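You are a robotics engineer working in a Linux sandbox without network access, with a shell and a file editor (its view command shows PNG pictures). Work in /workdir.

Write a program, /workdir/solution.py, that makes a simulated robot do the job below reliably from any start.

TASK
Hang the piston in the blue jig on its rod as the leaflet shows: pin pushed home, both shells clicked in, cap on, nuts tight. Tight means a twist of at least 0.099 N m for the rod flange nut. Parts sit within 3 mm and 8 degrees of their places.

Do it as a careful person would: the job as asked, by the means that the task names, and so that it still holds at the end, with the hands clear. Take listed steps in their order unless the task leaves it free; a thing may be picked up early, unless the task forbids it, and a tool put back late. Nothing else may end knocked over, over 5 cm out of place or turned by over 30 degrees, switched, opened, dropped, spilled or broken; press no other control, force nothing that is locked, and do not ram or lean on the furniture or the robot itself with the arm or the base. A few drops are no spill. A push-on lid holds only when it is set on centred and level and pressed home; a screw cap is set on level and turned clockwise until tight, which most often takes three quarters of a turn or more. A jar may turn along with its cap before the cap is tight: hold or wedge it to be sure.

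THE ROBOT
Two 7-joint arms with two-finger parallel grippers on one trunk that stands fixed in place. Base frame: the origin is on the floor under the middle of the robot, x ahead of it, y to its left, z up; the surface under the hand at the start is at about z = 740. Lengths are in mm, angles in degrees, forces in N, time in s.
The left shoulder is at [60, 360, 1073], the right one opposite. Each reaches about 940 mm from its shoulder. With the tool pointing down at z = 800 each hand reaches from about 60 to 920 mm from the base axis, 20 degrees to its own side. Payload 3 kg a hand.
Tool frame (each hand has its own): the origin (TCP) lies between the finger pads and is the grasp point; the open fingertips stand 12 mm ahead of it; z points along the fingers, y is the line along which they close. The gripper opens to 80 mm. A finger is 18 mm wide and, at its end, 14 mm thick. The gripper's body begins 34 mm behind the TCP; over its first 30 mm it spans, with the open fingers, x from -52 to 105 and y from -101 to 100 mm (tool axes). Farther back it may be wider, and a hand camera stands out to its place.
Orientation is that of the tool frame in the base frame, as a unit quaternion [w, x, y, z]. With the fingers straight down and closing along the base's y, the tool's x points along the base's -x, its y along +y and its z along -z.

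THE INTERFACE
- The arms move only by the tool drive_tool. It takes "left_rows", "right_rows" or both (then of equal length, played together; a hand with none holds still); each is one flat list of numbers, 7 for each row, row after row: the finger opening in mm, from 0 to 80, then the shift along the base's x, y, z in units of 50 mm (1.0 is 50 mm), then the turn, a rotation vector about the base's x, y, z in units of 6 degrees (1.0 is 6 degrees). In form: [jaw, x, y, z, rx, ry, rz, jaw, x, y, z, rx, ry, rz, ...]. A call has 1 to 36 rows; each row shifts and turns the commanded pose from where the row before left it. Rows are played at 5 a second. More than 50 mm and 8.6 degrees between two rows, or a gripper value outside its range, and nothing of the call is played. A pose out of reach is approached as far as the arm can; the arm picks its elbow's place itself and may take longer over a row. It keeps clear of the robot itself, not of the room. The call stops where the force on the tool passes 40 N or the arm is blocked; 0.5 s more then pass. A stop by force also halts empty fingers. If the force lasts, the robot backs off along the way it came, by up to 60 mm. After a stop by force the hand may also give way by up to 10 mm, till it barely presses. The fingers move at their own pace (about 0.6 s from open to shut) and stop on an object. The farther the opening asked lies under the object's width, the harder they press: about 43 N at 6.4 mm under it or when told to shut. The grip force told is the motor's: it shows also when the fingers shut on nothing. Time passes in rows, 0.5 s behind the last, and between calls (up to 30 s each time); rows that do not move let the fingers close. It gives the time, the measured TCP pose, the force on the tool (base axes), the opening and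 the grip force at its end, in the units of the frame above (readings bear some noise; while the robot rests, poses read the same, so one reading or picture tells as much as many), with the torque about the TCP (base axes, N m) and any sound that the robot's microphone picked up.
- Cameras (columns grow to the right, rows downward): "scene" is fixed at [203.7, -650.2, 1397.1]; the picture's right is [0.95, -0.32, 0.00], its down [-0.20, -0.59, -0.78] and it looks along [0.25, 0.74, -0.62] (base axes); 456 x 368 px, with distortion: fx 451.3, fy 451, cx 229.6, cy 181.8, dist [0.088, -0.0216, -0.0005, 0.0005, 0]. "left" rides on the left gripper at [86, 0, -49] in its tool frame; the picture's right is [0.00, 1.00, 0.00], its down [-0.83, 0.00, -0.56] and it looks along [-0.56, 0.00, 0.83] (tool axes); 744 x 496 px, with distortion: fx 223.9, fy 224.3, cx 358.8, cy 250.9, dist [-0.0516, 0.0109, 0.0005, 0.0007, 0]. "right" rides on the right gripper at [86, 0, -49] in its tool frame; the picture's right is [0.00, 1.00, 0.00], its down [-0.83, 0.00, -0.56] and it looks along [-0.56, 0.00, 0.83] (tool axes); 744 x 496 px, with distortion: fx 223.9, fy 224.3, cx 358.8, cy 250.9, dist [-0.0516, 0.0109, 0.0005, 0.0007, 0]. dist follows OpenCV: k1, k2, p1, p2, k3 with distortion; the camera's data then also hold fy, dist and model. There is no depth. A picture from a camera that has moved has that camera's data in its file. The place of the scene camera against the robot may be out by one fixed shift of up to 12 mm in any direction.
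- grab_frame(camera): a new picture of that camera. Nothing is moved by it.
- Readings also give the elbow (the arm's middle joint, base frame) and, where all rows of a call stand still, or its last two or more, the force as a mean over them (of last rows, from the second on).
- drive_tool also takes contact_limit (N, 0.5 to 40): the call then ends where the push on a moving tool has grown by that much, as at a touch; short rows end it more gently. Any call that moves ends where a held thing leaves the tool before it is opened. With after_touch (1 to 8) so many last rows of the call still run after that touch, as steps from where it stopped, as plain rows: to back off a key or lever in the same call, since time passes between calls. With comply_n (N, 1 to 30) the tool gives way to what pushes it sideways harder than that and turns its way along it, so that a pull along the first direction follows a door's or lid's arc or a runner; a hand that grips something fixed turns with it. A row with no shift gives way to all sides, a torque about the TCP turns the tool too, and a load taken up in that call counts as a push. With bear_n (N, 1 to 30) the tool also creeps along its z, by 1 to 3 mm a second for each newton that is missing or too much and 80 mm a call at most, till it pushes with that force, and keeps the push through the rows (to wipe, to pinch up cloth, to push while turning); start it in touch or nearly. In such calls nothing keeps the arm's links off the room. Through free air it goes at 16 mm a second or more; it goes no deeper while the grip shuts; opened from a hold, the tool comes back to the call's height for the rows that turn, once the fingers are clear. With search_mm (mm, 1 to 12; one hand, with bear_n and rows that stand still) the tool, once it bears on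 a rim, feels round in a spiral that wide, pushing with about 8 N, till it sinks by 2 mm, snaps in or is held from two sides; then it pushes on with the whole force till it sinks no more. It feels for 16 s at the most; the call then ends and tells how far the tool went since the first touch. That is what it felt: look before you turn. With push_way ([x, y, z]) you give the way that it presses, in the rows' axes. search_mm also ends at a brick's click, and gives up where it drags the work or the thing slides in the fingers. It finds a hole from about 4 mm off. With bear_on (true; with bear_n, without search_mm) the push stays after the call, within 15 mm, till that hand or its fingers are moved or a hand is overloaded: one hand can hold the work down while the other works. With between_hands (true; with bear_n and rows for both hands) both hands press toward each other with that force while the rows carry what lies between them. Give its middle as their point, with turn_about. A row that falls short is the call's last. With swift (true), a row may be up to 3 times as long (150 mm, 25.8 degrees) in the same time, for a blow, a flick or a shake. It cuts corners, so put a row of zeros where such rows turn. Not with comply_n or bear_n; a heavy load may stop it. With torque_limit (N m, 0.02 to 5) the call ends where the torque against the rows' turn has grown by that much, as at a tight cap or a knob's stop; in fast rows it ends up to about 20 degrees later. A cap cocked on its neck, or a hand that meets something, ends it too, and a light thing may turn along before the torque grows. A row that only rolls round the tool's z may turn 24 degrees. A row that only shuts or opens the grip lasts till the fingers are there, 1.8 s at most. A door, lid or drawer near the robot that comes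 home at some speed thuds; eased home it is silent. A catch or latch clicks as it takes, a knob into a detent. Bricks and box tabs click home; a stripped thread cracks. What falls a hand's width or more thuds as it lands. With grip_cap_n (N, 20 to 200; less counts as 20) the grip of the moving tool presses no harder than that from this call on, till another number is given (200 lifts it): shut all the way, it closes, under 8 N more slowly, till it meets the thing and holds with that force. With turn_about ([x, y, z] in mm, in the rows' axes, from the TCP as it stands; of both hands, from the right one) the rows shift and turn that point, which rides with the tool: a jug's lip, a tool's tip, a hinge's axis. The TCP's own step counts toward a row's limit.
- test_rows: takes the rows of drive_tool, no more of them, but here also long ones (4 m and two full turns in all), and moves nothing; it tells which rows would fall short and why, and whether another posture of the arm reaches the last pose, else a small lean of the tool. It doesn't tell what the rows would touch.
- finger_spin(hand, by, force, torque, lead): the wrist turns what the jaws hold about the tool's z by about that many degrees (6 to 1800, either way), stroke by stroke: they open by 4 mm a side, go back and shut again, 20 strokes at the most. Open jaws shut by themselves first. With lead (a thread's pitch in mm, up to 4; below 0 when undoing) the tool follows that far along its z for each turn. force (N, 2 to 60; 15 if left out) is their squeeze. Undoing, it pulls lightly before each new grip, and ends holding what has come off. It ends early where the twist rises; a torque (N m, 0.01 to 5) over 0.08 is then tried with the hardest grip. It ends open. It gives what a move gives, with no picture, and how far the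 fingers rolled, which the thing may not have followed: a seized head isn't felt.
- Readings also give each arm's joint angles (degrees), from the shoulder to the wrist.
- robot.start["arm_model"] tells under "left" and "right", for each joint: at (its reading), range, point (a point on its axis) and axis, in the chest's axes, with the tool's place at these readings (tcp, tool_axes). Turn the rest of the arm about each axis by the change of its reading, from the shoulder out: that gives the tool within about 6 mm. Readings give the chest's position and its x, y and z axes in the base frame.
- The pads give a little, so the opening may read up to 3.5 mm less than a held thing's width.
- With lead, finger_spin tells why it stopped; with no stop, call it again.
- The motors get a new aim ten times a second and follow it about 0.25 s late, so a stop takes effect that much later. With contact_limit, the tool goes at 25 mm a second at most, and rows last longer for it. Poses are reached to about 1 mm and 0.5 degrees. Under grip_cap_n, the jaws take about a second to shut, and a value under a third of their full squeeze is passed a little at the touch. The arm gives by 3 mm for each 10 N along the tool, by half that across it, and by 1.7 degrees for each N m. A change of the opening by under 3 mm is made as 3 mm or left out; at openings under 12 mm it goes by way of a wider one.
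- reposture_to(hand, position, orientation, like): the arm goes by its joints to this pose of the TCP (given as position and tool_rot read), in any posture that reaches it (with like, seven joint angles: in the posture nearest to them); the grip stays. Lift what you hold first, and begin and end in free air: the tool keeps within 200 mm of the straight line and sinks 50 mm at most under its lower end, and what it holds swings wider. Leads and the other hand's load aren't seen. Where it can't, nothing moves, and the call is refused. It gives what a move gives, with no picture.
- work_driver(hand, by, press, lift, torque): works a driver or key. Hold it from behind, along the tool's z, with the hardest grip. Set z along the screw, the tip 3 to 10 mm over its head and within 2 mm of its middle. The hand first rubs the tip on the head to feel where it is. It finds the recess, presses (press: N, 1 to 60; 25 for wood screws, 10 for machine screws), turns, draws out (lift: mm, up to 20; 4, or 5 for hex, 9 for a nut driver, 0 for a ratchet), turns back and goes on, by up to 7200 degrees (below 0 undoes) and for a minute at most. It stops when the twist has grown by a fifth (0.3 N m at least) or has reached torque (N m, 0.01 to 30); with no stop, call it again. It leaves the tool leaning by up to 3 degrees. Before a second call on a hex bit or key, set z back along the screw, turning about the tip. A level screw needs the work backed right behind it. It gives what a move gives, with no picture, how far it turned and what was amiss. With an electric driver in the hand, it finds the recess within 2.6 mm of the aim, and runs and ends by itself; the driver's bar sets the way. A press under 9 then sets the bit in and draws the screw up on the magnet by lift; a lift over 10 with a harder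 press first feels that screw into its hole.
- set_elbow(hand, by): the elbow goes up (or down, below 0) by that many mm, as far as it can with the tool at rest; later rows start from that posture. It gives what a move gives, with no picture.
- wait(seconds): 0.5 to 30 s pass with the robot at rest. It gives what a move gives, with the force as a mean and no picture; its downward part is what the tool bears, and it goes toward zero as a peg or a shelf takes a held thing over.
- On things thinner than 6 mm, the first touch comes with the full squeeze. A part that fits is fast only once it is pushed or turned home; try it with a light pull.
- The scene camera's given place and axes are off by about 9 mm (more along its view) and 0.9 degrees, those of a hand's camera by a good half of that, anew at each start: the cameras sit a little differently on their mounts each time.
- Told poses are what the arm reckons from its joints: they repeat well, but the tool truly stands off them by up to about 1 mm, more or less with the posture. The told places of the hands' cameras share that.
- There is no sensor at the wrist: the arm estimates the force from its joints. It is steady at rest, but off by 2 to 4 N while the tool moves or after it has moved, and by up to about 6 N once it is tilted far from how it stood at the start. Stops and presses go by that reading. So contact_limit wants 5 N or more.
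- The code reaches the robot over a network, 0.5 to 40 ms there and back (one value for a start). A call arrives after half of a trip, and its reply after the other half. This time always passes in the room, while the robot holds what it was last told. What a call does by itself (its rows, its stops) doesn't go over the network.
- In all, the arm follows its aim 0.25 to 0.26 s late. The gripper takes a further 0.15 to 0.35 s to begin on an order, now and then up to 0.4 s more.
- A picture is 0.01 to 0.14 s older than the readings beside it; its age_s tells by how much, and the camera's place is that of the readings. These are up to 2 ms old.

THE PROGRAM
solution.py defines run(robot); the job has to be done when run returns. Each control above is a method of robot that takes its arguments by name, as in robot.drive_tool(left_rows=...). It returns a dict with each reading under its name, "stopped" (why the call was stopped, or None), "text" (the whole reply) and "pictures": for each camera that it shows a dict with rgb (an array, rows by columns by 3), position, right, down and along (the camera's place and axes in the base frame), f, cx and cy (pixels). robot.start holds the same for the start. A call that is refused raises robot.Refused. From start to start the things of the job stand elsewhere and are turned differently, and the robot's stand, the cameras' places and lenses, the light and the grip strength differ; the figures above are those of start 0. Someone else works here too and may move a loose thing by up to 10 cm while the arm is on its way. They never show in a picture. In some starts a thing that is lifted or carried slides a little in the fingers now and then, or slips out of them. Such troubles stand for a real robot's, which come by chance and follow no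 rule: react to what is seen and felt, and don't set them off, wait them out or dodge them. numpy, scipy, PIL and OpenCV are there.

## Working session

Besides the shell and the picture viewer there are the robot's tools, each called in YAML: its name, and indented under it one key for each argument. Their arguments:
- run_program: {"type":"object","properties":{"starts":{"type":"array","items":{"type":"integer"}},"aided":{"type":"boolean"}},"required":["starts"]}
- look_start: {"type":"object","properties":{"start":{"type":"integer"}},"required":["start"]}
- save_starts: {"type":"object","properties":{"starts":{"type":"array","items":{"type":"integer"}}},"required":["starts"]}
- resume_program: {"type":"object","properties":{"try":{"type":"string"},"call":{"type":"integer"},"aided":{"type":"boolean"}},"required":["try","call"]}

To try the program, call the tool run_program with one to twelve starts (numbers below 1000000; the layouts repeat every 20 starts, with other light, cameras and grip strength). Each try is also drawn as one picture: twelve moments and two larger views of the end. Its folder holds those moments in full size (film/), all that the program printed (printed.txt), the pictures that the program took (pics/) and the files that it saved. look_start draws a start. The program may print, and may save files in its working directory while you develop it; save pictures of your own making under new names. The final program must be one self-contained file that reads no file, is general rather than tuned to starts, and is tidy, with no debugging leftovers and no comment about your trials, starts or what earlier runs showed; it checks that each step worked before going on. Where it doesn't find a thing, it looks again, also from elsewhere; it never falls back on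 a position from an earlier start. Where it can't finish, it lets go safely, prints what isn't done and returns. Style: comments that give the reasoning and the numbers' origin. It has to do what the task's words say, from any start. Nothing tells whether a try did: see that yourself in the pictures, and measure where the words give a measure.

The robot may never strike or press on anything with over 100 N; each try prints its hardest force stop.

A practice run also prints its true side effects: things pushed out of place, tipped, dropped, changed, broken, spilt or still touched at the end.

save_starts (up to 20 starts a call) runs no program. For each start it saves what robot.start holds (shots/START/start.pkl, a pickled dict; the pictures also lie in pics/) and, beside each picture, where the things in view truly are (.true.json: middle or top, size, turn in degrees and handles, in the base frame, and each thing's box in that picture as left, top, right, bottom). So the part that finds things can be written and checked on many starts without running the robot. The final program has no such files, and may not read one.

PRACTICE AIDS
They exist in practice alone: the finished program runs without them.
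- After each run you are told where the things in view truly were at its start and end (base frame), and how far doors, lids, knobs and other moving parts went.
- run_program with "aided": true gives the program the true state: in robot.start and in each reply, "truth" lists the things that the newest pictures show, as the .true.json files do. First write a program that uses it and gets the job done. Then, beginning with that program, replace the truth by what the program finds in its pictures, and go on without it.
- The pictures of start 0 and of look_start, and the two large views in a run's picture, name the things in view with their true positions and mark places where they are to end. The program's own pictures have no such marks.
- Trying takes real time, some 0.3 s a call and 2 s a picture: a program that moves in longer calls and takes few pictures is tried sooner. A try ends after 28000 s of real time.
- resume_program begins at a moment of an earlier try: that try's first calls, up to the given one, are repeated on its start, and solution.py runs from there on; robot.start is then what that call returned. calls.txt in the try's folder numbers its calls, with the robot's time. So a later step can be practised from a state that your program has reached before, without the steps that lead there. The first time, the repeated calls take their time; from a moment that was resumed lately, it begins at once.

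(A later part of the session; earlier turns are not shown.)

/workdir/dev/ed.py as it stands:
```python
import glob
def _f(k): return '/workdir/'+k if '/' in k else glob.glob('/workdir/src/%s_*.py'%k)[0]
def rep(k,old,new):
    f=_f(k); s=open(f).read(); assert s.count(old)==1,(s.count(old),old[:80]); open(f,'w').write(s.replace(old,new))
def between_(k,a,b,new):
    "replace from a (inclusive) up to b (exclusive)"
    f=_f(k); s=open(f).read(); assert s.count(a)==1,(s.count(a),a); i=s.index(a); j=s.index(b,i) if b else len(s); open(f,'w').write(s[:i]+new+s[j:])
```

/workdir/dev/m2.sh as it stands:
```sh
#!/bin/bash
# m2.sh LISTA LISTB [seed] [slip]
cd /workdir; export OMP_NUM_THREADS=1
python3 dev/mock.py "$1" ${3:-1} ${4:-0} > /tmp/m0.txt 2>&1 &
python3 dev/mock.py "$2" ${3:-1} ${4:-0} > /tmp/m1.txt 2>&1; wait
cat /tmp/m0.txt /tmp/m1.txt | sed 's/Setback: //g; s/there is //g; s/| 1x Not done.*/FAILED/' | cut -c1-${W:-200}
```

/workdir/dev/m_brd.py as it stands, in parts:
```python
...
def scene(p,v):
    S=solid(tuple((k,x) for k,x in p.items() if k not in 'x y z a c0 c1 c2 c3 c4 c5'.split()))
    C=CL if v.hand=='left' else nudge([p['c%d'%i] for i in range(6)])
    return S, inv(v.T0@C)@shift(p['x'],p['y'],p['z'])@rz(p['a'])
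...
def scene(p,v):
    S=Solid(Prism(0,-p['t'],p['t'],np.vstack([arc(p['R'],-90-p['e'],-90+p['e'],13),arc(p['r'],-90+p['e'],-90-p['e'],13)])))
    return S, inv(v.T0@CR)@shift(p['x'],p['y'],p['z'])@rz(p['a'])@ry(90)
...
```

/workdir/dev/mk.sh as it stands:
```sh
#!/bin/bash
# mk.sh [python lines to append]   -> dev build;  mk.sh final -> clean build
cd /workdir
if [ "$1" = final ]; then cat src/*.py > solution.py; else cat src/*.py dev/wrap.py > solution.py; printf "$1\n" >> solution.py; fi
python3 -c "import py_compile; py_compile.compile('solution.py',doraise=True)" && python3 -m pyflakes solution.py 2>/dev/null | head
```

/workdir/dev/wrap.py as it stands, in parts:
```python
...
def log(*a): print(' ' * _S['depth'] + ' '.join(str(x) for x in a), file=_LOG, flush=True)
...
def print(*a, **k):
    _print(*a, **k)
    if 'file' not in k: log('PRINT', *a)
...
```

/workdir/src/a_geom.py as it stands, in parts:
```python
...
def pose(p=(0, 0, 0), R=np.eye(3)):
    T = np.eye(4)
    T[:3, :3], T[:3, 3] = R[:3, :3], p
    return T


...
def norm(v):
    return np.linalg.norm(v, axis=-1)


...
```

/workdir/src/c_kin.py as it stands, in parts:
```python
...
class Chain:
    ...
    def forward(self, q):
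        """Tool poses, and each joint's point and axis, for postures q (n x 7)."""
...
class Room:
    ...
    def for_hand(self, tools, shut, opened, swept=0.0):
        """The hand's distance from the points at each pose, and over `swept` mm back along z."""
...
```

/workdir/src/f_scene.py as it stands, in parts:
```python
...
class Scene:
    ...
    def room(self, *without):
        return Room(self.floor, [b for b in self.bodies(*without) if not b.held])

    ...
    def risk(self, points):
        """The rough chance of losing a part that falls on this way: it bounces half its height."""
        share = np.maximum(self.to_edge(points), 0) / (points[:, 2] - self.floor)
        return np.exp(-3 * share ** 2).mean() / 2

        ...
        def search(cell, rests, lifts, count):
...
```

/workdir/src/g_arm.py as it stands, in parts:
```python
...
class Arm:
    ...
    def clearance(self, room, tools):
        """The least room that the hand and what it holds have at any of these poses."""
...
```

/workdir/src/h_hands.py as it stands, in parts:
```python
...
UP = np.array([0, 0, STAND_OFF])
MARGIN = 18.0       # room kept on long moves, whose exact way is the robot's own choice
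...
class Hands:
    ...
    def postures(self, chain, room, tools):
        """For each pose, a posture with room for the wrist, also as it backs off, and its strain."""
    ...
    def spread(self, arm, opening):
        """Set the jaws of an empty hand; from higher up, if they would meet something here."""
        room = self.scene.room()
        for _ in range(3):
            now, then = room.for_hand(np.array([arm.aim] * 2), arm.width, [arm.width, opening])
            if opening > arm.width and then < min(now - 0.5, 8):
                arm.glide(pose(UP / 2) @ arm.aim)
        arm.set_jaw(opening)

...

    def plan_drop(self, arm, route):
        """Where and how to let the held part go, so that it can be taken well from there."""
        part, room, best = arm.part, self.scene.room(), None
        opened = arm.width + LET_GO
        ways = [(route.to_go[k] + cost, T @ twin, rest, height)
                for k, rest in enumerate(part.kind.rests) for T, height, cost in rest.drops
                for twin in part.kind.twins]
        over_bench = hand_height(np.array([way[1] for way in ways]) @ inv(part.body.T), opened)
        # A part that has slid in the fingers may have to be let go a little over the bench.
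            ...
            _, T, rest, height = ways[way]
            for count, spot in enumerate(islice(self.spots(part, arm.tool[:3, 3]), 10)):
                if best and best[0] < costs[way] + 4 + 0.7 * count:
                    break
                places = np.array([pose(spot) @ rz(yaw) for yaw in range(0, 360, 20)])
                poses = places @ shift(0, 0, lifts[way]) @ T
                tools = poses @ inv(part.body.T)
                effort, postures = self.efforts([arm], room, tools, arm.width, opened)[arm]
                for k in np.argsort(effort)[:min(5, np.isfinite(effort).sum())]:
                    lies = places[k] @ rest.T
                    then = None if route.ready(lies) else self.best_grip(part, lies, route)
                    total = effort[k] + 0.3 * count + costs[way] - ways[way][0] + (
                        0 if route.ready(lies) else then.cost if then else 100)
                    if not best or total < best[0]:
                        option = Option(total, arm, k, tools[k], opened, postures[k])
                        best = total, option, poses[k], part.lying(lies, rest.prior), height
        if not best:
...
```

```bash
cd /workdir && python3 - <<'E'
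exec(open('/workdir/dev/ed.py').read())
rep('h','''    def plan_drop(self, arm, route):''','''    def peril(self, arm, room, goal, posture):
        """About the risk of carrying the held part there, as low as the turning hand allows."""
        tools = arm.chain.forward(np.linspace(arm.joints, posture, 9))[0]
        tools[:, :3, 3] = np.linspace(arm.aim[:3, 3], goal[:3, 3], 9)
        for _ in range(5):
            if arm.clearance(room, tools) > MARGIN:
                break
            tools[:, 2, 3] += 40
        return self.scene.risk(tools[:, :3, 3])

    def plan_drop(self, arm, route):''')
rep('h','''                for k in np.argsort(effort)[:min(5''','''                for k in np.flatnonzero(np.isfinite(effort)):
                    effort[k] += 25 * self.peril(arm, room, pose(UP) @ tools[k], postures[k])
                for k in np.argsort(effort)[:min(5''')
E
H=1 W=280 dev/m2.sh "[0,2,4,6,14,18]" "[1,3,5,7,15,16]" 2 | grep -v -e WHY
```

```text
0 calls 381 20s rr pr pr cr* cr cl sl sr cr cr fl sl worst 1.4 | 
      carry rodF269/14:9 pinp62/5:0 pinF94/19:0 copp79/10:0 copF231/10:1 capp59/5:0 silp154/10:16 silF61/10:0 capp84/8:0 capF230/12:4 firF236/12:4 secF236/11:2 RISK 29
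2 calls 385 23s rr rr pl cl cl sl sl sl cr* cl fl sl worst 1.7 | 
      HOPFAIL left [379, 26, 825] t39 y-14 [ 53.  20.   3. 135. -56.  51.  96.] -> [368, 30, 789] t32 y-0 [ 90.  37. -23. 139.  76. -17.  -5.]
      HOPFAIL left [368, 30, 789] t32 y-0 [ 79.  34.  -8. 140.  82. -26. -11.] -> [264, 46, 802] t48 y-150 [ 47.  19.  26. 147. -71.  60. -16.]
      carry rodp106/7:1 rodF265/15:13 pinF103/11:0 copp58/7:0 copF229/15:9 silp54/10:0 silp58/8:0 silF192/14:8 capp159/10:1 capF230/10:2 firF236/12:2 secF236/13:6 RISK 27
4 calls 378 16s rl pr cr cr cr sr sr cr cl fr sl worst 1.1 | 
      carry rodF265/15:9 pinF93/15:0 copp129/8:0 copp58/8:0 copF235/13:3 silp58/8:0 silF176/17:8 capp84/8:1 capF244/13:7 firF236/13:1 secF236/10:4 RISK 25
6 calls 366 17s rl* pr cr cr sr sr sl cl cl fl sl worst 1.2 | 
      carry rodF265/15:7 pinF128/17:0 copp58/8:0 copF231/15:14 silp62/6:0 silp58/8:0 silF76/17:6 capp84/10:0 capF244/15:10 firF236/10:2 secF236/13:11 RISK 44
14 calls 388 26s (early) (early) DRAG rr pl cr cr cl sl* sr sr cr cr fr sr worst 1.5 | 
      carry rodF265/13:7 pinF62/7:0 copp58/7:0 copF229/12:7 capp61/6:0 silp154/10:6 silp58/6:0 silF61/10:2 capp84/8:0 capF230/12:6 firF236/12:1 secF236/12:1 RISK 23
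18 calls 365 20s rr pr cl cl sl* sr sl cl cl fl sl worst 1.3 | 
      carry rodF265/13:5 pinF178/15:2 copp58/8:0 copF229/12:5 silp105/9:0 silp58/6:0 silF61/8:0 capp84/10:0 capF246/16:4 firF236/12:2 secF236/11:4 RISK 17
1 calls 336 15s rl pr cl cl sr sr cr cr fr sr worst 1.1 | 
      carry rodF262/13:5 pinF128/14:0 copp58/6:0 copF235/11:4 silp58/6:0 silF76/12:0 capp84/8:1 capF244/14:14 firF236/12:9 secF236/10:1 RISK 29
3 calls 374 23s rr pl cr cl sl sl sl cl cl fr fr sr* worst 1.2 | 
      carry rodF262/13:4 pinF128/12:0 copp58/8:0 copF235/14:11 silp54/5:0 silp58/8:0 silF61/10:3 capp84/10:0 capF245/14:3 firp51/5:0 firF236/12:1 secF236/12:1 RISK 20
5 calls 391 21s rr* pr pr cr cr cr sl sl cl cl fr sl sl worst 1.3 | 
      carry rodF265/13:5 pinp62/6:0 pinF78/14:1 copp54/6:0 copp58/6:0 copF235/12:1 silp58/10:1 silF61/11:9 capp84/10:0 capF256/16:10 firF236/10:1 secp51/5:0 secF236/13:2 RISK 25
7 calls 385 25s rr pr pr cr* cr cr cl* sl sl cl cl fl sl worst 1.5 | 
      carry rodF265/13:4 pinp62/5:0 pinF94/18:0 copp204/13:4 copp58/7:0 copF229/12:7 capp59/5:0 silp58/7:0 silF162/14:0 capp84/10:0 capF230/12:6 firF236/12:6 secF236/11:2 RISK 25
15 calls 365 16s rl pr pr cr* cr sr sr cr cl fl sr worst 1.1 | 
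      carry rodF265/15:10 pinp62/8:0 pinF103/12:0 copp154/8:1 copF235/12:3 silp58/8:1 silF61/13:0 capp234/12:12 capF244/15:4 firF236/11:2 secF236/13:2 RISK 24
16 calls 386 21s rr pr cl cl cr* sl sr cr cr fl sl worst 1.9 | 
      carry rodF269/13:10 pinF128/18:0 copp58/8:0 copF231/11:6 capp135/8:2 silp58/6:0 silF61/8:0 capp84/8:0 capF230/10:4 firF236/12:11 secF236/12:3 RISK 26
```

```bash
cd /workdir && W=190 python3 dev/l.py 032_start36 "=== fit_copper" "=== fit_cap" | cut -c1-190
```

```text
=== fit_copper
 APPROACH copper shell to_go [24.6 14.1 27.6]
  locate copper shell half (25,25): [355.6,-157.8,749] up [-1,0,0] sc0.79 err [-0.6,-0.2,0] tilt 90 yaw -141.0
 PICK copper shell left grip 8 open 58 cost 33.4 [363.6,-154.9,759] tilt 0 yaw 20
  #139 l drive<8> [363.3,-154.9,760] w 57.7
  #140 l drive [363.3,-154.8,759.9] w 43.4
 PUT DOWN copper shell
  drop cost 25.2 at [364.3,-200,749] tool tilt 0 yaw -120 up [-1,0,0]
  #147 l drive [366.4,-197.5,804.9] w 30.4 F [0.3,1.1,1.4] stopped in row 2 (left hand): the held thing left the tool; the commanded pose is now the measured one SETBACK the copper shell sli
PRINT Setback: the copper shell slipped out of the fingers
=== fit_copper
 LOOK_AROUND
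 locate copper shell half (150,150): [346.4,-271.9,751.1] up [0,0.21,0.98] sc0.72 err [-0.4,-0.1,-0.1] tilt 11 yaw 76.0
 APPROACH copper shell to_go [24.6 14.1 27.6]
  locate copper shell half (25,25): [345.8,-271.1,751.1] up [0,0.2,0.98] sc0.62 err [0.2,-0.9,-0.1] tilt 11 yaw 76.0
  locate copper shell half (25,25): [346.5,-271.4,751] up [0,0.19,0.98] sc0.73 err [-0.5,-0.6,0] tilt 11 yaw 76.0
 PICK copper shell right grip 17 open 68 cost 31.2 [343.6,-270.6,766.3] tilt 11 yaw 106
  #181 r drive<8> [343.9,-270.7,766.6] w 67.6
  #182 r drive [343.9,-270.9,766.7] w 46.2
 PUT DOWN copper shell
  drop cost 16.1 at [352,-308.9,762.4] tool tilt 13 yaw 119 up [0,0.19,0.98]
  slid? 0.24 [-0.5,-0.1,0.1] 21.0
  refit copper shell held sc0.21 moved [-0.4,0,0.1] [0,0,0] at [350.2,-308.2,796.3] err [-0.2,-2.8,-0.3] tilt 14 yaw 90.0
  #188 r drive<8> [353.1,-308.9,770.7] w 45.9
  #189 r drive<8> [352.9,-309,768.1] w 45.9 T7
 APPROACH copper shell to_go [24.6 14.1 27.6]
  locate copper shell half (25,25): [350.8,-311,751.1] up [0,0.21,0.98] sc0.78 err [-0.8,0,-0.1] tilt 11 yaw 89.0
  locate copper shell half (25,25): [350.7,-311.5,751.1] up [0,0.2,0.98] sc0.77 err [-0.7,0.5,-0.1] tilt 11 yaw 89.0
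 PICK copper shell right grip 0 open 31 cost 13.5 [375.1,-311.9,763.8] tilt 12 yaw -1
  #203 r drive<8> [374.9,-311.9,763.8] w 30.7
  #204 r drive [375,-311.9,763.8] w 16.7
 CHOSE to fit the copper shell: right #1 cost 4.1 [499.6,-76.8,908.3] tilt 0 yaw 90
 slid? 0.62 [-0.1,0,2.2] -3.0
 refit copper shell held sc0.56 moved [-0.6,0,0] [0,-1.3,0] at [500.4,-96.6,944.4] err [-0.4,-0.4,-3.4] tilt 11 yaw 180.0
 refit rod sc0.42 moved [0.6,-0.2,0] [0,0,1.5] at [500.1,-98.4,851.5] err [0.9,-1.6,-0.5] tilt 0 yaw -179.0
 refit rod sc0.55 moved [1.5,-0.3,0] [0,0.1,1.9] at [500.9,-98.4,851.6] err [0.1,-1.6,-0.6] tilt 0 yaw -179.0
 #216 r drive<8> [500.5,-77.6,952.5] w 16.7
 #217 r drive<6> [500.2,-77.5,940.4] w 16.7
 #218 r drive<8> [500.4,-77.6,907.6] w 16.7
 CHOSE to press the copper shell: right #1 cost 2.1 [506.6,-98.4,898.4] tilt 50 yaw 2
 refit rod sc0.54 moved [0.3,-1,0] [0,0.4,-0.3] at [500.9,-99.5,851.6] err [0.1,-0.5,-0.6] tilt 0 yaw -179.0
 #231 r drive<6> [507.7,-98.9,912.5] w 19.2
 #234 r drive<12> [507.5,-99,895.3] w 0.0 T14
 #235 r drive<22> [507.8,-98.7,894.1] w 0.0 T7
 #236 r drive<30> [507.6,-99.3,893.4] w 0.0 T8
 === line_up
  CHOSE to line the copper shell up: right #6 cost 1.3 [500.7,-74.8,893.9] tilt 75 yaw 93
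  refit rod sc0.71 moved [-0.3,-0.1,0] [0,0.1,-1.4] at [500.5,-99.7,851.5] err [0.5,-0.3,-0.5] tilt 0 yaw 180.0
  #250 r drive<8> [500.9,-75,893.4] w 53.9
 CHOSE to press the copper shell: right #1 cost 2.1 [506.7,-99.7,898.3] tilt 51 yaw -0
 #255 r drive [505.2,-92.7,949.5] w 0.0 F [-2.8,-2.4,1.9] stopped in row 6 (right hand): the held thing left the tool; the commanded pose is now the measured one
PRINT Setback: the right arm was stopped (stopped in row 6 (right hand): the held thing left the tool; the commanded pose )
=== fit_copper
 CHOSE to press the copper shell: right #2 cost 2.2 [506.7,-99.7,898.3] tilt 51 yaw 180
 refit rod sc0.70 moved [-1.3,0.3,0.2] [-0.1,-0.2,-4] at [499.4,-99.5,851.8] err [0.6,-0.5,-0.8] tilt 0 yaw 175.0
 #265 r drive<6> [505.3,-99.9,910.5] w 18.9
 #268 r drive<12> [505.1,-99.4,895.1] w 0.0 T14
 #269 r drive<22> [505.8,-99.5,893.2] w 0.0 F [-1.3,-1.7,8.7] T7 {'heard': 'snap'}
=== fit_silver
 APPROACH silver shell to_go [24.6 14.1 27.6]
  locate silver shell half (25,25): [356.2,-5,749] up [-1,0,0] sc0.68 err [-0.2,0,0] tilt 90 yaw 133.0
 PICK silver shell left grip 6 open 68 cost 33.1 [360.8,-14.5,762] tilt 48 yaw -94
  #289 l drive<8> [361.3,-14.3,762.3] w 67.9
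  #290 l drive [361.2,-14.4,762.5] w 4.0
PRINT Setback: the fingers missed the silver shell
=== fit_silver
 APPROACH silver shell to_go [24.6 14.1 27.6]
  locate silver shell half (25,25): [375.5,-6,749] up [-1,0,0] sc0.73 err [0.5,0,0] tilt 90 yaw 144.0
  locate silver shell half (25,25): [376.2,-6.1,749] up [-1,0,0] sc0.62 err [-0.2,0.1,0] tilt 90 yaw 144.0
 PICK silver shell right grip 8 open 58 cost 33.7 [381.2,-13,759] tilt 0 yaw -54
  #319 r drive<8> [381.7,-13.1,759.4] w 57.4
  #320 r drive [381.7,-13.2,759.4] w 43.7
 PUT DOWN silver shell
  drop cost 24.9 at [332.1,41.4,749] tool tilt 0 yaw 80 up [-1,0,0]
  slid? 0.77 [-0.6,0,0.4] 1.0
  refit silver shell held sc0.76 moved [-0.4,0,0.1] [0,0.2,0] at [330.6,31,794.1] err [-0.6,-1,-0.1] tilt 90 yaw -173.0
  #328 r drive<8> [331.7,38.6,764.1] w 43.7
  #329 r drive<8> [331.4,38.7,759.3] w 43.4 T8
 APPROACH silver shell to_go [24.6 14.1 27.6]
  locate silver shell half (25,25): [329.9,31.1,749] up [-1,0,0] sc0.65 err [0.1,-1.1,0] tilt 90 yaw -81.0
 PICK silver shell right grip 6 open 58 cost 23.2 [331.6,41.5,762] tilt 48 yaw 81
  #339 r drive<8> [332.1,40.8,762.2] w 57.4
  #340 r drive [332.2,40.8,762.2] w 43.4
 PUT DOWN silver shell
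  drop cost 15.2 at [326.9,50,764] tool tilt 26 yaw 180 up [0,0.19,0.98]
  slid? 0.74 [0.5,0,1.2] -0.0
  refit silver shell held sc0.74 moved [0.8,0,1] [0,-0.1,0] at [330.2,51,797.3] err [-0.2,-1,-1.3] tilt 16 yaw 0.0
  #346 r drive<8> [339.4,50.3,771.3] w 43.4
  #347 r drive<8> [340.2,50.1,767.1] w 43.4 T8
 APPROACH silver shell to_go [24.6 14.1 27.6]
  locate silver shell half (25,25): [333,52.6,751.1] up [0,0.2,0.98] sc0.48 err [0,-0.6,-0.1] tilt 11 yaw 0.0
 PICK silver shell left grip 1 open 31 cost 13.3 [333,35.2,772.5] tilt 12 yaw 90
  #371 l drive<8> [333.1,34.9,772.2] w 31.6
  #372 l drive [333.1,34.9,772.2] w 16.7
 CHOSE to fit the silver shell: left #1 cost 4.1 [590,-2.8,781.2] tilt 0 yaw -100
 slid? 0.50 [-0.3,0,-0.4] 3.0
 refit silver shell held sc0.40 moved [0.3,0,0.2] [0,1.3,0] at [585.8,-22.8,790.3] err [0.2,-0.2,-1.3] tilt 3 yaw 170.0
 refit cap sc0.57 moved [0.1,0.5,0] [0,0,-0.1] at [586.4,-23.4,754] err [-0.4,-0.6,0] tilt 0 yaw -10.0
 #382 l drive<8> [590,-2.4,798.7] w 16.7
 #383 l drive<6> [590.5,-2.1,786.8] w 16.7
 #384 l drive<8> [590.2,-2,780.7] w 16.7
 CHOSE to press the silver shell: left #3 cost 1.9 [586.4,-23.4,769] tilt 0 yaw -10
 refit cap sc0.62 moved [0.3,-0.2,0] [0,0,0.1] at [586.6,-23.6,753.9] err [-0.6,-0.4,0.1] tilt 0 yaw -10.0
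 #397 l drive<6> [586.9,-24,781.4] w 18.9
 #400 l drive<12> [587.4,-23.6,766.3] w 0.0 T14
 #401 l drive<22> [587.1,-24.2,765.2] w 0.0 F [1.2,0,4.7] T8 {'heard': 'snap'}
=== fit_cap
```

```bash
cd /workdir && W=190 python3 dev/l.py 032_start34 "=== fit_silver" "=== fit_cap" | cut -c1-190 | head -60
```

```text
=== fit_silver
 APPROACH silver shell to_go [24.6 14.1 27.6]
  locate silver shell half (25,25): [594.8,-18.5,749] up [-1,0,0] sc0.59 err [0.2,0.5,0] tilt 90 yaw -6.0
  locate silver shell half (25,25): [594.6,-18.5,749] up [-1,0,0] sc0.49 err [0.4,0.5,0] tilt 90 yaw -6.0
 PICK silver shell left grip 44 open 60 cost 45.7 [598,-15.1,758.1] tilt 30 yaw 6
  #303 l drive<8> [597.6,-15.5,758.4] w 59.8
  #304 l drive [597.7,-15.5,758.5] w 40.0
PRINT Setback: the fingers missed the silver shell
=== fit_silver
 APPROACH silver shell to_go [24.6 14.1 27.6]
  locate silver shell half (25,25): [594.7,-20.2,749] up [-1,0,0] sc0.60 err [0.3,0.2,0] tilt 90 yaw -7.0
  locate silver shell half (25,25): [594.7,-20.2,749] up [-1,0,0] sc0.47 err [0.3,0.2,0] tilt 90 yaw -7.0
  locate silver shell half (25,25): [594.8,-20.1,749] up [-1,0,0] sc0.62 err [0.2,0.1,0] tilt 90 yaw -7.0
 PICK silver shell left grip 50 open 55 cost 45.0 [594.7,-49.4,758.1] tilt 30 yaw 21
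  #324 l drive<8> [594.4,-49.5,757.7] w 55.2
  #325 l drive [594.9,-49.6,758.7] w 3.0
 PUT DOWN silver shell
  drop cost 26.2 at [621.6,-230.2,749] tool tilt 30 yaw -150 up [-1,0,0]
  slid? 0.20 [-7.2,-0.1,-0.9] 0.0
  refit silver shell held sc0.01 moved [-0.4,0,-0.3] [0,-0.1,0] at [610.3,-230.3,794.6] err [-3.3,-3.7,0.4] tilt 81 yaw -157.0
  #333 l drive<8> [607.9,-213.3,763.4] w 2.8
  #334 l drive<8> [608.4,-214.4,759.6] w 2.8 T8
 APPROACH silver shell to_go [24.6 14.1 27.6]
  locate silver shell half (25,25): [606.7,-234.1,749] up [-1,0,0] sc0.60 err [1.3,1.1,0] tilt 90 yaw -151.0
 PICK silver shell right grip 15 open 58 cost 23.8 [616.1,-232.3,761] tilt 25 yaw -170
  #357 r drive<8> [616.3,-232.7,760.8] w 58.0
  #358 r drive [615.6,-232.3,761.3] w 43.7
 PUT DOWN silver shell
  drop cost 14.7 at [612.5,-252.2,764] tool tilt 49 yaw 140 up [0,0.19,0.98]
  slid? 0.54 [-0.8,0,-0.1] 0.0
  refit silver shell held sc0.54 moved [-0.8,0,0.1] [0,0,0] at [609,-249.6,797.2] err [1,0.6,1.8] tilt 16 yaw 140.0
  #366 r drive<8> [603.4,-244.5,769.9] w 43.7
  #367 r drive<8> [603.1,-244.7,765] w 43.7 T8
 APPROACH silver shell to_go [24.6 14.1 27.6]
  locate silver shell half (25,25): [607.6,-245.5,751.1] up [0,0.22,0.98] sc0.66 err [0.4,-0.5,-0.1] tilt 11 yaw 141.0
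 PICK silver shell right grip 2 open 31 cost 13.2 [622.4,-227.4,763.6] tilt 2 yaw 51
  #379 r drive<8> [622.5,-227.5,763.9] w 30.6
  #380 r drive [622.5,-227.5,764] w 16.8
 CHOSE to fit the silver shell: right #1 cost 4.1 [565.2,91.4,781.1] tilt 11 yaw -170
 slid? 0.61 [-0.1,-0.1,-0.4] -1.0
 refit silver shell held sc0.61 moved [-0.3,-0.1,-0.1] [0,-0.7,-0.1] at [583.4,94.5,790.9] err [1.6,1.5,-0.9] tilt 1 yaw -79.0
 refit cap sc0.55 moved [-0.5,-0.8,0] [0,0,-0.2] at [584.4,94.2,754] err [0.6,0.8,0] tilt 0 yaw 100.0
 #391 r drive<8> [565.4,90.8,799] w 16.8
 #392 r drive<6> [565.2,90.8,787.4] w 16.8
 #393 r drive<8> [565.6,90.6,780.8] w 16.8
 CHOSE to press the silver shell: left #1 cost 3.3 [583.4,99.8,771.3] tilt 50 yaw 100
 refit cap sc0.63 moved [0.9,0.8,0] [0,0,0.5] at [585.3,94.9,754] err [-0.3,0.1,0] tilt 0 yaw 100.0
 #417 l drive<6> [584.2,100.3,783.4] w 19.1
 #420 l drive<12> [585.7,101.1,768.1] w 0.0 T15
 #421 l drive<22> [586,102,766.7] w 0.0 F [-2.8,0.7,3.9] T7 {'heard': 'snap'}
=== fit_cap
```

```bash
cd /workdir && A=1 python3 dev/l.py 032_start36 "#250" "#256"; python3 - <<'E'
exec(open('/workdir/dev/ed.py').read())
rep('h','''        room = self.scene.room()
        for _ in range(3):
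            now, then = room.for_hand(np.array([arm.aim] * 2), arm.width, [arm.width, opening])
            if opening > arm.width and then < min(now - 0.5, 8):
''','''        room, (shut, opened) = self.scene.room(), sorted((arm.width, opening))
        for _ in range(3):
            tool = arm.aim[None]
            if room.for_hand(tool, shut, opened)[0] < min(arm.clearance(room, tool) - 0.5, 8):
''')
E
grep -n "spread" src/*.py
```

```text
  #250 r drive<8> [500.9,-75,893.4] w 53.9
  #251 r drive [501,-74.9,893.5] w 22.0
  #252 r drive [501,-74.9,893.5] w 34.1
  #253 r drive [500.8,-75,939] w 34.1
 CHOSE to press the copper shell: right #1 cost 2.1 [506.7,-99.7,898.3] tilt 51 yaw -0
 #254 r drive [500.7,-75,939] w 7.1
 #255 r drive [505.2,-92.7,949.5] w 0.0 F [-2.8,-2.4,1.9] stopped in row 6 (right hand): the held thing left the tool; the commanded pose is now the measured one
PRINT Setback: the right arm was stopped (stopped in row 6 (right hand): the held thing left the tool; the commanded pose )
=== fit_copper
 CHOSE to press the copper shell: right #2 cost 2.2 [506.7,-99.7,898.3] tilt 51 yaw 180
 #256 r drive [504.7,-93.1,974.4] w 0.0
src/d_vision.py:76:    def adrift(self, body, spread):
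src/d_vision.py:77:        """This view with a mount of its own, which may shift by `spread` across the body's ray.
src/d_vision.py:84:        view.mount = Body(None, self.mount.T, (spread, spread, spread + 0.02 * norm(ray), *[0.01] * 3),
src/d_vision.py:247:    """Evenly spread directions with z >= 0 (a golden spiral)."""
src/h_hands.py:217:    def spread(self, arm, opening):
src/h_hands.py:261:            self.spread(arm, 80)
src/h_hands.py:284:                self.spread(option.arm, 80)
src/h_hands.py:372:            self.spread(option.arm, option.opened)
src/h_hands.py:418:        self.spread(arm, 80)
src/i_job.py:187:        self.hands.spread(arm, opening)
src/i_job.py:287:        # A shell that lies rolled or askew jams. So the fingertips, spread to cover both its ends,
```

```bash
cd /workdir && LU=1 dev/m2.sh "[8,9,10,15]" "[11,12,13,19]" 3 0.05 | grep -v -e WHY; dev/mk.sh "TRIES=6"
```

```text
8 calls 484 49s (early) (early) fl* rr pr cl cl cl cl cl sr* sr cr cr fl sl worst 2.6 | 1x the right arm fell short
      SHORT right [462, 119, 804] t90 y-148 [ 73.  94. -22.  25. -42. 127. -54.]
      SHORT right [462, 119, 804] t90 y-116 [ 73.  94. -33.  12. -33. 130. -60.]
9 calls 482 36s rr* rl pr cr cr cr cr* sl sr* sr cr cl fl sl worst 1.2 | 
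10 calls 432 26s rl rl pl cl cl cl sr sl cl cl fl sr worst 1.2 | 
15 calls 457 29s rl rl* pr pr cr cr cr sr sr cr cl fl sr worst 1.6 | 
11 calls 486 32s (early) (early) cr* rr pr cr cr cr cr cr sr sr sr cr cr fr sr worst 1.4 | 
12 calls 447 22s rl pr cr cr sr* sr sr cr cl fr sr worst 1.3 | 
13 calls 429 26s rr pl cr cr sr sr sl cl cl fr sr worst 1.4 | 
19 calls 504 38s rr pr pr pr cr cr cr sr sl cl cl fl sl sl sl sl sl worst 1.3 | 
```

```bash
cd /workdir && LU=1 V=1 python3 dev/mock.py "[8]" 3 0.05 2>&1 | grep -B8 -A8 "SHORT" | cut -c1-170 | head -40
```

```text
CHOSE fit the silver shell right 1 cost 4.1 [487, 110, 781] t0 y70 [ 20.  45.  29. 105. -33.  39.  -2.]
CHOSE press the silver shell right 3 cost 1.9 [480, 90, 769] t0 y160 [ 14.  47.  34. 108. -41.  38. -87.]
CHOSE line the silver shell up right 2 cost 0.3 [487, 110, 771] t30 y70 [ 44.  57.   9.  74. -17.  79. -11.]
CHOSE press the silver shell right 3 cost 1.9 [480, 90, 769] t0 y160 [ 14.  47.  34. 108. -41.  38. -87.]
 best cap [-170.   90.   14.] right 0 21.3 [470, 62, 761] t0 y70
 best cap [-170.   90.   14.] right 0 21.3 [470, 62, 761] t0 y70
 best cap [-170.   90.   14.] right 0 19.8 [470, 62, 761] t0 y70
PICK cap right grip 0 cost 19.8 [470, 62, 761] t0 y70
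SHORT right [462, 119, 804] t90 y-148 [ 73.  94. -22.  25. -42. 127. -54.]
SHORT right [462, 119, 804] t90 y-116 [ 73.  94. -33.  12. -33. 130. -60.]
Setback: the right arm fell short
 best cap [-170.   70.   38.] right 34 12.5 [482, 66, 811] t42 y-70
 best cap [-170.   70.   38.] right 34 12.5 [482, 66, 811] t42 y-70
 best cap [-170.   70.   38.] right 34 11.0 [482, 66, 811] t42 y-70
PICK cap right grip 17 cost 11.0 [482, 66, 811] t42 y-70
CHOSE fit the cap right 1 cost 2.2 [650, -33, 914] t48 y90 [   9.   30.   15.  107.   62.   42. -118.]
 best first nut [ 90. 130.   6.] left 3 14.8 [740, 130, 755] t0 y-40
 best first nut [ 90. 130.   6.] left 3 14.8 [740, 130, 755] t0 y-40
--
 best second nut [-151. -189.    6.] left 2 13.0 [499, -189, 755] t0 y-116
 best second nut [-151. -189.    6.] left 2 13.0 [499, -189, 755] t0 y-116
 best second nut [-151. -189.    6.] left 2 11.5 [499, -189, 755] t0 y-116
PICK second nut left grip 0 cost 11.5 [499, -189, 755] t0 y-116
CHOSE fit the second nut left 3 cost 2.9 [650, 30, 941] t0 y-60 [ 19.  30.  12.  96.  -7.  54. -26.]
CHOSE turn the piston back left 1 cost 0.8 [650, 0, 926] t0 y-90 [ 20.  34.  13.  92.  -9.  55. -53.]
Done: pin home, both shells clicked in, cap on, both nuts tight.
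8 calls 484 37s (early) (early) fl* rr pr cl cl cl cl cl sr* sr cr cr fl sl worst 2.6 | 
      SHORT right [462, 119, 804] t90 y-148 [ 73.  94. -22.  25. -42. 127. -54.]
      SHORT right [462, 119, 804] t90 y-116 [ 73.  94. -33.  12. -33. 130. -60.]
```

run_program:
  starts: [34,35,38,39,26,48]
  aided: true

```text
start 34: the program ran to its end; ended at 1381 s after 736 calls; force stops 0; side effects: none; picture: runs/033_start34/film.png
truly, at the start (base frame, mm): short connecting rod middle [501.0, 200.0, 751.0], turned -154.0 degrees; short wrist pin middle [433.0, -150.0, 757.0], turned -81.0 degrees; rod cap middle [585.0, 95.0, 754.0], turned 100.0 degrees; copper bearing shell middle [352.0, -26.0, 749.0], turned 176.0 degrees; silver bearing shell middle [595.0, -18.0, 749.0], turned -6.0 degrees; rod flange nut middle [568.0, -124.0, 746.0], turned -69.0 degrees; rod flange nut middle [500.0, -73.0, 746.0], turned -171.0 degrees; shell board middle [440.0, -189.0, 751.0], turned -171.0 degrees; new piston middle [500.0, 0.0, 779.0], turned -180.0 degrees; scrap tray middle [530.0, -430.0, 755.0], turned -90.0 degrees; leaflet middle [763.0, 74.0, 873.0], turned -92.0 degrees
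truly, at the end (base frame, mm): short connecting rod middle [500.0, 0.0, 851.0], turned 0.0 degrees; rod cap middle [500.0, 0.0, 909.0], turned 180.0 degrees; copper bearing shell middle [500.0, 0.0, 884.0], turned 180.0 degrees; silver bearing shell middle [500.0, 0.0, 906.0], turned 180.0 degrees; rod flange nut middle [500.0, 30.0, 929.0], turned -159.0 degrees; rod flange nut middle [500.0, -30.0, 929.0], turned -37.0 degrees; pump cover middle [350.0, -695.0, 755.0], turned -90.0 degrees; hex key middle [350.0, -835.0, 788.0], turned -90.0 degrees; wear plate middle [350.0, -545.0, 743.0], turned -90.0 degrees; cover screw middle [462.0, -760.0, 766.0], turned -90.0 degrees; key block middle [350.0, -835.0, 760.0], turned -90.0 degrees; new gear middle [515.0, -767.0, 783.0], turned -90.0 degrees; cover screw middle [462.0, -830.0, 766.0], turned -90.0 degrees; gear block middle [490.0, -795.0, 755.0], turned -90.0 degrees; new gear middle [515.0, -823.0, 783.0], turned -90.0 degrees; scrap tray middle [530.0, -430.0, 755.0], turned -90.0 degrees
Setback: the copper shell slipped out of the fingers
Setback: the cap slipped out of the fingers
Setback: the cap slipped out of the fingers
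Setback: the cap slipped out of the fingers
Done: pin home, both shells clicked in, cap on, both nuts tight.
calls 736 views 119 time 1381 cpu 250

start 35: the program ran to its end; ended at 1433 s after 774 calls; force stops 0; side effects: none; picture: runs/033_start35/film.png
truly, at the start (base frame, mm): short connecting rod middle [748.0, 244.0, 751.0], turned 163.0 degrees; short wrist pin middle [769.0, -90.0, 757.0], turned -84.0 degrees; rod cap middle [532.0, 226.0, 754.0], turned -26.0 degrees; copper bearing shell middle [615.0, -110.0, 749.0], turned 105.0 degrees; silver bearing shell middle [511.0, -67.0, 749.0], turned -18.0 degrees; rod flange nut middle [639.0, 132.0, 746.0], turned 151.0 degrees; rod flange nut middle [620.0, -252.0, 746.0], turned 60.0 degrees; scrap tray middle [730.0, -380.0, 755.0], turned -90.0 degrees; wear plate middle [550.0, -495.0, 743.0], turned -90.0 degrees; shell board middle [774.0, -130.0, 751.0], turned -174.0 degrees; new piston middle [700.0, 50.0, 779.0], turned -180.0 degrees
truly, at the end (base frame, mm): short connecting rod middle [700.0, 50.0, 851.0], turned 0.0 degrees; short wrist pin middle [699.0, 50.0, 783.0], turned -90.0 degrees; rod cap middle [700.0, 50.0, 909.0], turned 1.0 degrees; copper bearing shell middle [700.0, 49.0, 884.0], turned 0.0 degrees; rod flange nut middle [700.0, 19.0, 929.0], turned 143.0 degrees; rod flange nut middle [868.0, -72.0, 747.0], turned 99.0 degrees; hex key middle [550.0, -785.0, 788.0], turned -90.0 degrees; pump cover middle [550.0, -645.0, 755.0], turned -90.0 degrees; key block middle [550.0, -785.0, 760.0], turned -90.0 degrees; wear plate middle [550.0, -495.0, 743.0], turned -90.0 degrees; cover screw middle [662.0, -710.0, 766.0], turned -90.0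 degrees; cover screw middle [662.0, -780.0, 766.0], turned -90.0 degrees
Setback: the rod slipped out of the fingers
Setback: the rod would not go in
Setback: the copper shell slipped out of the fingers
Setback: the second nut slipped out of the fingers
Setback: the second nut was not found
Setback: the second nut was not found
Setback: the second nut was not found
Setback: the second nut was not found
Setback: the second nut was not found
Not done: tighten the second nut; turn the piston square again
calls 774 views 146 time 1433 cpu 357

start 38: the program ran to its end; ended at 1318 s after 707 calls; force stops 0; side effects: none; picture: runs/033_start38/film.png
truly, at the start (base frame, mm): short connecting rod middle [583.0, 198.0, 751.0], turned -167.0 degrees; short wrist pin middle [703.0, -117.0, 757.0], turned -92.0 degrees; rod cap middle [748.0, 237.0, 754.0], turned 24.0 degrees; copper bearing shell middle [530.0, 58.0, 749.0], turned 98.0 degrees; silver bearing shell middle [760.0, 127.0, 749.0], turned 101.0 degrees; rod flange nut middle [546.0, 3.0, 746.0], turned 82.0 degrees; rod flange nut middle [532.0, -42.0, 746.0], turned 2.0 degrees; shell board middle [701.0, -157.0, 751.0], turned 178.0 degrees; new piston middle [650.0, 50.0, 779.0], turned -180.0 degrees; scrap tray middle [680.0, -380.0, 755.0], turned -90.0 degrees; leaflet middle [916.0, 8.0, 873.0], turned -94.0 degrees
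truly, at the end (base frame, mm): short connecting rod middle [650.0, 50.0, 851.0], turned 1.0 degrees; short wrist pin middle [650.0, 50.0, 783.0], turned -87.0 degrees; rod cap middle [650.0, 50.0, 909.0], turned -179.0 degrees; copper bearing shell middle [650.0, 50.0, 884.0], turned 1.0 degrees; silver bearing shell middle [650.0, 50.0, 906.0], turned 0.0 degrees; rod flange nut middle [649.0, 80.0, 929.0], turned 22.0 degrees; rod flange nut middle [650.0, 20.0, 929.0], turned -97.0 degrees; hex key middle [500.0, -785.0, 788.0], turned -90.0 degrees; pump cover middle [500.0, -645.0, 755.0], turned -90.0 degrees; key block middle [500.0, -785.0, 760.0], turned -90.0 degrees; wear plate middle [500.0, -495.0, 743.0], turned -90.0 degrees; cover screw middle [612.0, -710.0, 766.0], turned -90.0 degrees; cover screw middle [612.0, -780.0, 766.0], turned -90.0 degrees; gear block middle [640.0, -745.0, 755.0], turned -90.0 degrees; new gear middle [665.0, -717.0, 783.0], turned -90.0 degrees; new gear middle [665.0, -773.0, 783.0], turned -90.0 degrees
Setback: the rod slipped out of the fingers
Setback: the rod hangs askew in the fingers
Setback: the rod slipped out of the fingers
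Setback: the rod slipped out of the fingers
Setback: the silver shell slipped out of the fingers
Setback: the silver shell slipped out of the fingers
Setback: the silver shell slipped out of the fingers
Setback: the cap slipped out of the fingers
Setback: the cap slipped out of the fingers
Done: pin home, both shells clicked in, cap on, both nuts tight.
calls 707 views 124 time 1318 cpu 228

start 39: the program ran to its end; ended at 985 s after 468 calls; force stops 0; side effects: none; picture: runs/033_start39/film.png
truly, at the start (base frame, mm): short connecting rod middle [529.0, 67.0, 751.0], turned -178.0 degrees; short wrist pin middle [709.0, -165.0, 757.0], turned -114.0 degrees; rod cap middle [705.0, 146.0, 754.0], turned -143.0 degrees; copper bearing shell middle [656.0, -373.0, 749.0], turned -134.0 degrees; silver bearing shell middle [473.0, -191.0, 749.0], turned -154.0 degrees; rod flange nut middle [621.0, 196.0, 746.0], turned 51.0 degrees; rod flange nut middle [578.0, -58.0, 746.0], turned 122.0 degrees; scrap tray middle [680.0, -480.0, 755.0], turned -90.0 degrees; shell board middle [693.0, -201.0, 751.0], turned 156.0 degrees; new piston middle [650.0, -50.0, 779.0], turned -180.0 degrees; wear plate middle [500.0, -595.0, 743.0], turned -90.0 degrees
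truly, at the end (base frame, mm): short connecting rod middle [649.0, -50.0, 851.0], turned 0.0 degrees; short wrist pin middle [649.0, -50.0, 783.0], turned 92.0 degrees; rod cap middle [649.0, -50.0, 909.0], turned 1.0 degrees; copper bearing shell middle [649.0, -50.0, 884.0], turned 0.0 degrees; silver bearing shell middle [649.0, -50.0, 906.0], turned -179.0 degrees; rod flange nut middle [650.0, -80.0, 929.0], turned 144.0 degrees; rod flange nut middle [649.0, -20.0, 929.0], turned 142.0 degrees; pump cover middle [500.0, -745.0, 755.0], turned -90.0 degrees; wear plate middle [500.0, -595.0, 743.0], turned -90.0 degrees; hex key middle [500.0, -885.0, 788.0], turned -90.0 degrees; key block middle [500.0, -885.0, 760.0], turned -90.0 degrees; cover screw middle [612.0, -810.0, 766.0], turned -90.0 degrees; cover screw middle [612.0, -880.0, 766.0], turned -90.0 degrees; new gear middle [665.0, -817.0, 783.0], turned -90.0 degrees
Done: pin home, both shells clicked in, cap on, both nuts tight.
calls 468 views 77 time 985 cpu 167

start 26: the program ran to its end; ended at 1053 s after 511 calls; force stops 0; side effects: none; picture: runs/033_start26/film.png
truly, at the start (base frame, mm): short connecting rod middle [567.0, 246.0, 751.0], turned -160.0 degrees; short wrist pin middle [618.0, -73.0, 757.0], turned -71.0 degrees; rod cap middle [474.0, 336.0, 754.0], turned 99.0 degrees; copper bearing shell middle [433.0, -2.0, 749.0], turned 155.0 degrees; silver bearing shell middle [597.0, -155.0, 755.0], turned -143.0 degrees; rod flange nut middle [514.0, 70.0, 746.0], turned 9.0 degrees; rod flange nut middle [392.0, -137.0, 746.0], turned 13.0 degrees; shell board middle [631.0, -111.0, 751.0], turned -161.0 degrees; scrap tray middle [630.0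, -330.0, 755.0], turned -90.0 degrees; new piston middle [600.0, 100.0, 779.0], turned -180.0 degrees; leaflet middle [848.0, 166.0, 873.0], turned -80.0 degrees
truly, at the end (base frame, mm): short connecting rod middle [600.0, 100.0, 851.0], turned 0.0 degrees; rod cap middle [600.0, 100.0, 909.0], turned 0.0 degrees; rod flange nut middle [600.0, 70.0, 929.0], turned -95.0 degrees; rod flange nut middle [600.0, 130.0, 929.0], turned 84.0 degrees; hex key middle [450.0, -735.0, 788.0], turned -90.0 degrees; key block middle [450.0, -735.0, 760.0], turned -90.0 degrees; pump cover middle [450.0, -595.0, 755.0], turned -90.0 degrees; cover screw middle [562.0, -660.0, 766.0], turned -90.0 degrees; cover screw middle [562.0, -730.0, 766.0], turned -90.0 degrees; wear plate middle [450.0, -445.0, 743.0], turned -90.0 degrees; gear block middle [590.0, -695.0, 755.0], turned -90.0 degrees; new gear middle [615.0, -667.0, 783.0], turned -90.0 degrees; new gear middle [615.0, -723.0, 783.0], turned -90.0 degrees
Setback: the copper shell slipped out of the fingers
Setback: the fingers missed the silver shell
Setback: the silver shell slipped out of the fingers
Setback: the cap is not where it was left
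Done: pin home, both shells clicked in, cap on, both nuts tight.
calls 511 views 87 time 1053 cpu 229

start 48: the program ran to its end; ended at 1098 s after 530 calls; force stops 1, the hardest at 40 N; side effects: none; picture: runs/033_start48/film.png
truly, at the start (base frame, mm): short connecting rod middle [618.0, 209.0, 751.0], turned -164.0 degrees; short wrist pin middle [693.0, -170.0, 757.0], turned -94.0 degrees; rod cap middle [553.0, 25.0, 754.0], turned 88.0 degrees; copper bearing shell middle [542.0, -203.0, 749.0], turned 170.0 degrees; silver bearing shell middle [527.0, -39.0, 749.0], turned 115.0 degrees; rod flange nut middle [739.0, 40.0, 746.0], turned 95.0 degrees; rod flange nut middle [499.0, -189.0, 746.0], turned 178.0 degrees; shell board middle [690.0, -210.0, 751.0], turned 176.0 degrees; new piston middle [650.0, 0.0, 779.0], turned -180.0 degrees; scrap tray middle [680.0, -430.0, 755.0], turned -90.0 degrees
truly, at the end (base frame, mm): short connecting rod middle [650.0, 0.0, 851.0], turned 0.0 degrees; short wrist pin middle [649.0, 0.0, 783.0], turned 89.0 degrees; rod cap middle [649.0, -1.0, 909.0], turned -180.0 degrees; copper bearing shell middle [650.0, 0.0, 884.0], turned 0.0 degrees; rod flange nut middle [650.0, -30.0, 929.0], turned 83.0 degrees; rod flange nut middle [649.0, 30.0, 929.0], turned -156.0 degrees; pump cover middle [500.0, -695.0, 755.0], turned -90.0 degrees; hex key middle [500.0, -835.0, 788.0], turned -90.0 degrees; wear plate middle [500.0, -545.0, 743.0], turned -90.0 degrees; key block middle [500.0, -835.0, 760.0], turned -90.0 degrees; cover screw middle [612.0, -760.0, 766.0], turned -90.0 degrees; cover screw middle [612.0, -830.0, 766.0], turned -90.0 degrees; new gear middle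 [665.0, -767.0, 783.0], turned -90.0 degrees; gear block middle [640.0, -795.0, 755.0], turned -90.0 degrees
Setback: the silver shell slipped out of the fingers
Setback: the cap slipped out of the fingers
Done: pin home, both shells clicked in, cap on, both nuts tight.
calls 530 views 87 time 1098 cpu 203
```

```bash
cd /workdir && cat > dev/t_fall.py <<'E'
import glob,re,sys,numpy as np
for f in sorted(glob.glob('runs/%s*/log.txt'%sys.argv[1])):
    L=open(f).read().splitlines()
    for i,l in enumerate(L):
        if 'left the tool' in l and l.strip().startswith('#') or 'SETBACK the' in l and 'slipped' in l:
            m=re.search(r'\[([^]]*)\]',l); p=np.array(eval(m[0]))
            pk=[k for k in range(i) if 'PICK' in L[k]][-1]
            nxt=next((x for x in L[i+1:] if 'locate' in x and 'NONE' not in x),'')
            m2=re.search(r': (\[[^]]*\]).*?(\[[^]]*\]).*?(\[[^]]*\])',nxt)
            d=None
            if m2: q=np.array(eval(m2[1]))+eval(m2[3]); d=(round(float(np.linalg.norm((q-p)[:2]))),round(q[2]))
            t=lambda x:int(re.search(r' t(\d+) ',x)[1])
            C=[x for x in L[pk:i+1] if x.strip().startswith('#')][2:]
            P=np.array([eval(re.search(r'\[[^]]*\]',x)[0]) for x in C])
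            print(f[5:16],L[pk].split('open')[0].strip()[5:],'h',round(p[2]-740),'->',d,l.split()[3],'calls',len(C)-1,'t',t(C[-1])-t(C[0]),'path',round(np.linalg.norm(np.diff(P,axis=0),axis=1).sum()),'w',[re.search(r' w ([0-9.]+)',x)[1] for x in C[-3:]])
E
python3 dev/t_fall.py "03[123]"
```

```text
031_start31 silver shell right grip 3 h 70 -> (7, 751) drive calls 1 t 1 path 45 w ['16.7', '0.0']
031_start31 silver shell right grip 1 h 77 -> (3, 751) drive calls 1 t 1 path 45 w ['16.7', '0.0']
031_start31 silver shell right grip 0 h 158 -> (94, 751) drive calls 2 t 3 path 135 w ['16.7', '16.7', '0.0']
031_start32 rod left grip 2 h 264 -> (44, 751) repos calls 3 t 6 path 315 w ['22.8', '22.8', '0.0']
031_start32 silver shell right grip 1 h 77 -> (7, 751) drive calls 1 t 1 path 45 w ['16.8', '0.0']
031_start32 cap right grip 16 h 116 -> (3, 779) drive calls 1 t 1 path 45 w ['22.0', '0.0']
032_start34 rod right grip 2 h 261 -> (10, 751) drive calls 2 t 3 path 246 w ['22.5', '22.5', '0.0']
032_start34 cap left grip 0 h 242 -> (178, 11) repos calls 6 t 9 path 241 w ['22.1', '22.1', '0.0']
032_start36 copper shell left grip 8 h 65 -> (77, 751) drive calls 7 t 9 path 187 w ['43.4', '43.4', '30.4']
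032_start36 copper shell right grip 0 h 210 -> (173, 749) drive calls 45 t 69 path 1040 w ['34.1', '7.1', '0.0']
032_start36 second nut left grip 0 h 219 -> (208, 747) repos calls 4 t 7 path 385 w ['12.4', '12.4', '0.0']
032_start38 copper shell left grip 6 h 164 -> None repos calls 4 t 5 path 196 w ['42.4', '42.4', '2.8']
033_start26 copper shell right grip 0 h 199 -> (10, 751) repos calls 4 t 5 path 198 w ['16.6', '16.6', '0.0']
033_start26 silver shell left grip 2 h 69 -> (9, 751) drive calls 1 t 0 path 45 w ['16.6', '0.0']
033_start34 copper shell left grip 0 h 77 -> (7, 751) drive calls 1 t 1 path 45 w ['16.8', '0.0']
033_start34 cap left grip 0 h 150 -> (57, 754) drive calls 2 t 5 path 128 w ['22.1', '22.1', '0.0']
033_start34 cap left grip 36 h 90 -> (27, 751) drive calls 2 t 4 path 70 w ['22.1', '22.1', '0.0']
033_start34 cap left grip 64 h 61 -> None repos calls 2 t 3 path 45 w ['28.1', '28.1', '0.0']
033_start35 rod left grip 2 h 60 -> (6, 751) drive calls 1 t 2 path 45 w ['22.7', '0.0']
033_start35 copper shell right grip 6 h 74 -> (6, 749) drive calls 2 t 2 path 53 w ['43.5', '44.8', '0.0']
033_start35 second nut right grip 1 h 232 -> None repos calls 5 t 9 path 449 w ['12.5', '12.5', '0.0']
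033_start38 rod left grip 2 h 260 -> (16, 751) drive calls 2 t 4 path 245 w ['22.6', '22.6', '0.0']
033_start38 rod right grip 2 h 264 -> (24, 751) repos calls 3 t 5 path 300 w ['22.6', '21.8', '0.0']
033_start38 rod right grip 0 h 61 -> (4, 751) drive calls 1 t 1 path 45 w ['22.8', '0.0']
033_start38 silver shell left grip 37 h 88 -> (64, 749) repos calls 9 t 10 path 259 w ['3.6', '3.4', '0.0']
033_start38 silver shell left grip 6 h 67 -> (42, 749) repos calls 2 t 3 path 93 w ['43.2', '43.2', '0.0']
033_start38 silver shell left grip 8 h 64 -> (3, 749) drive calls 1 t 1 path 45 w ['43.4', '25.4']
033_start38 cap left grip 17 h 116 -> (53, 754) drive calls 1 t 2 path 45 w ['22.0', '0.0']
033_start38 cap left grip 17 h 143 -> (50, 754) repos calls 3 t 3 path 114 w ['22.0', '22.0', '0.0']
033_start48 silver shell right grip 6 h 92 -> (50, 751) repos calls 3 t 5 path 87 w ['42.6', '42.6', '18.3']
033_start48 cap left grip 0 h 67 -> (29, 754) drive calls 1 t 0 path 45 w ['22.1', '0.0']
```

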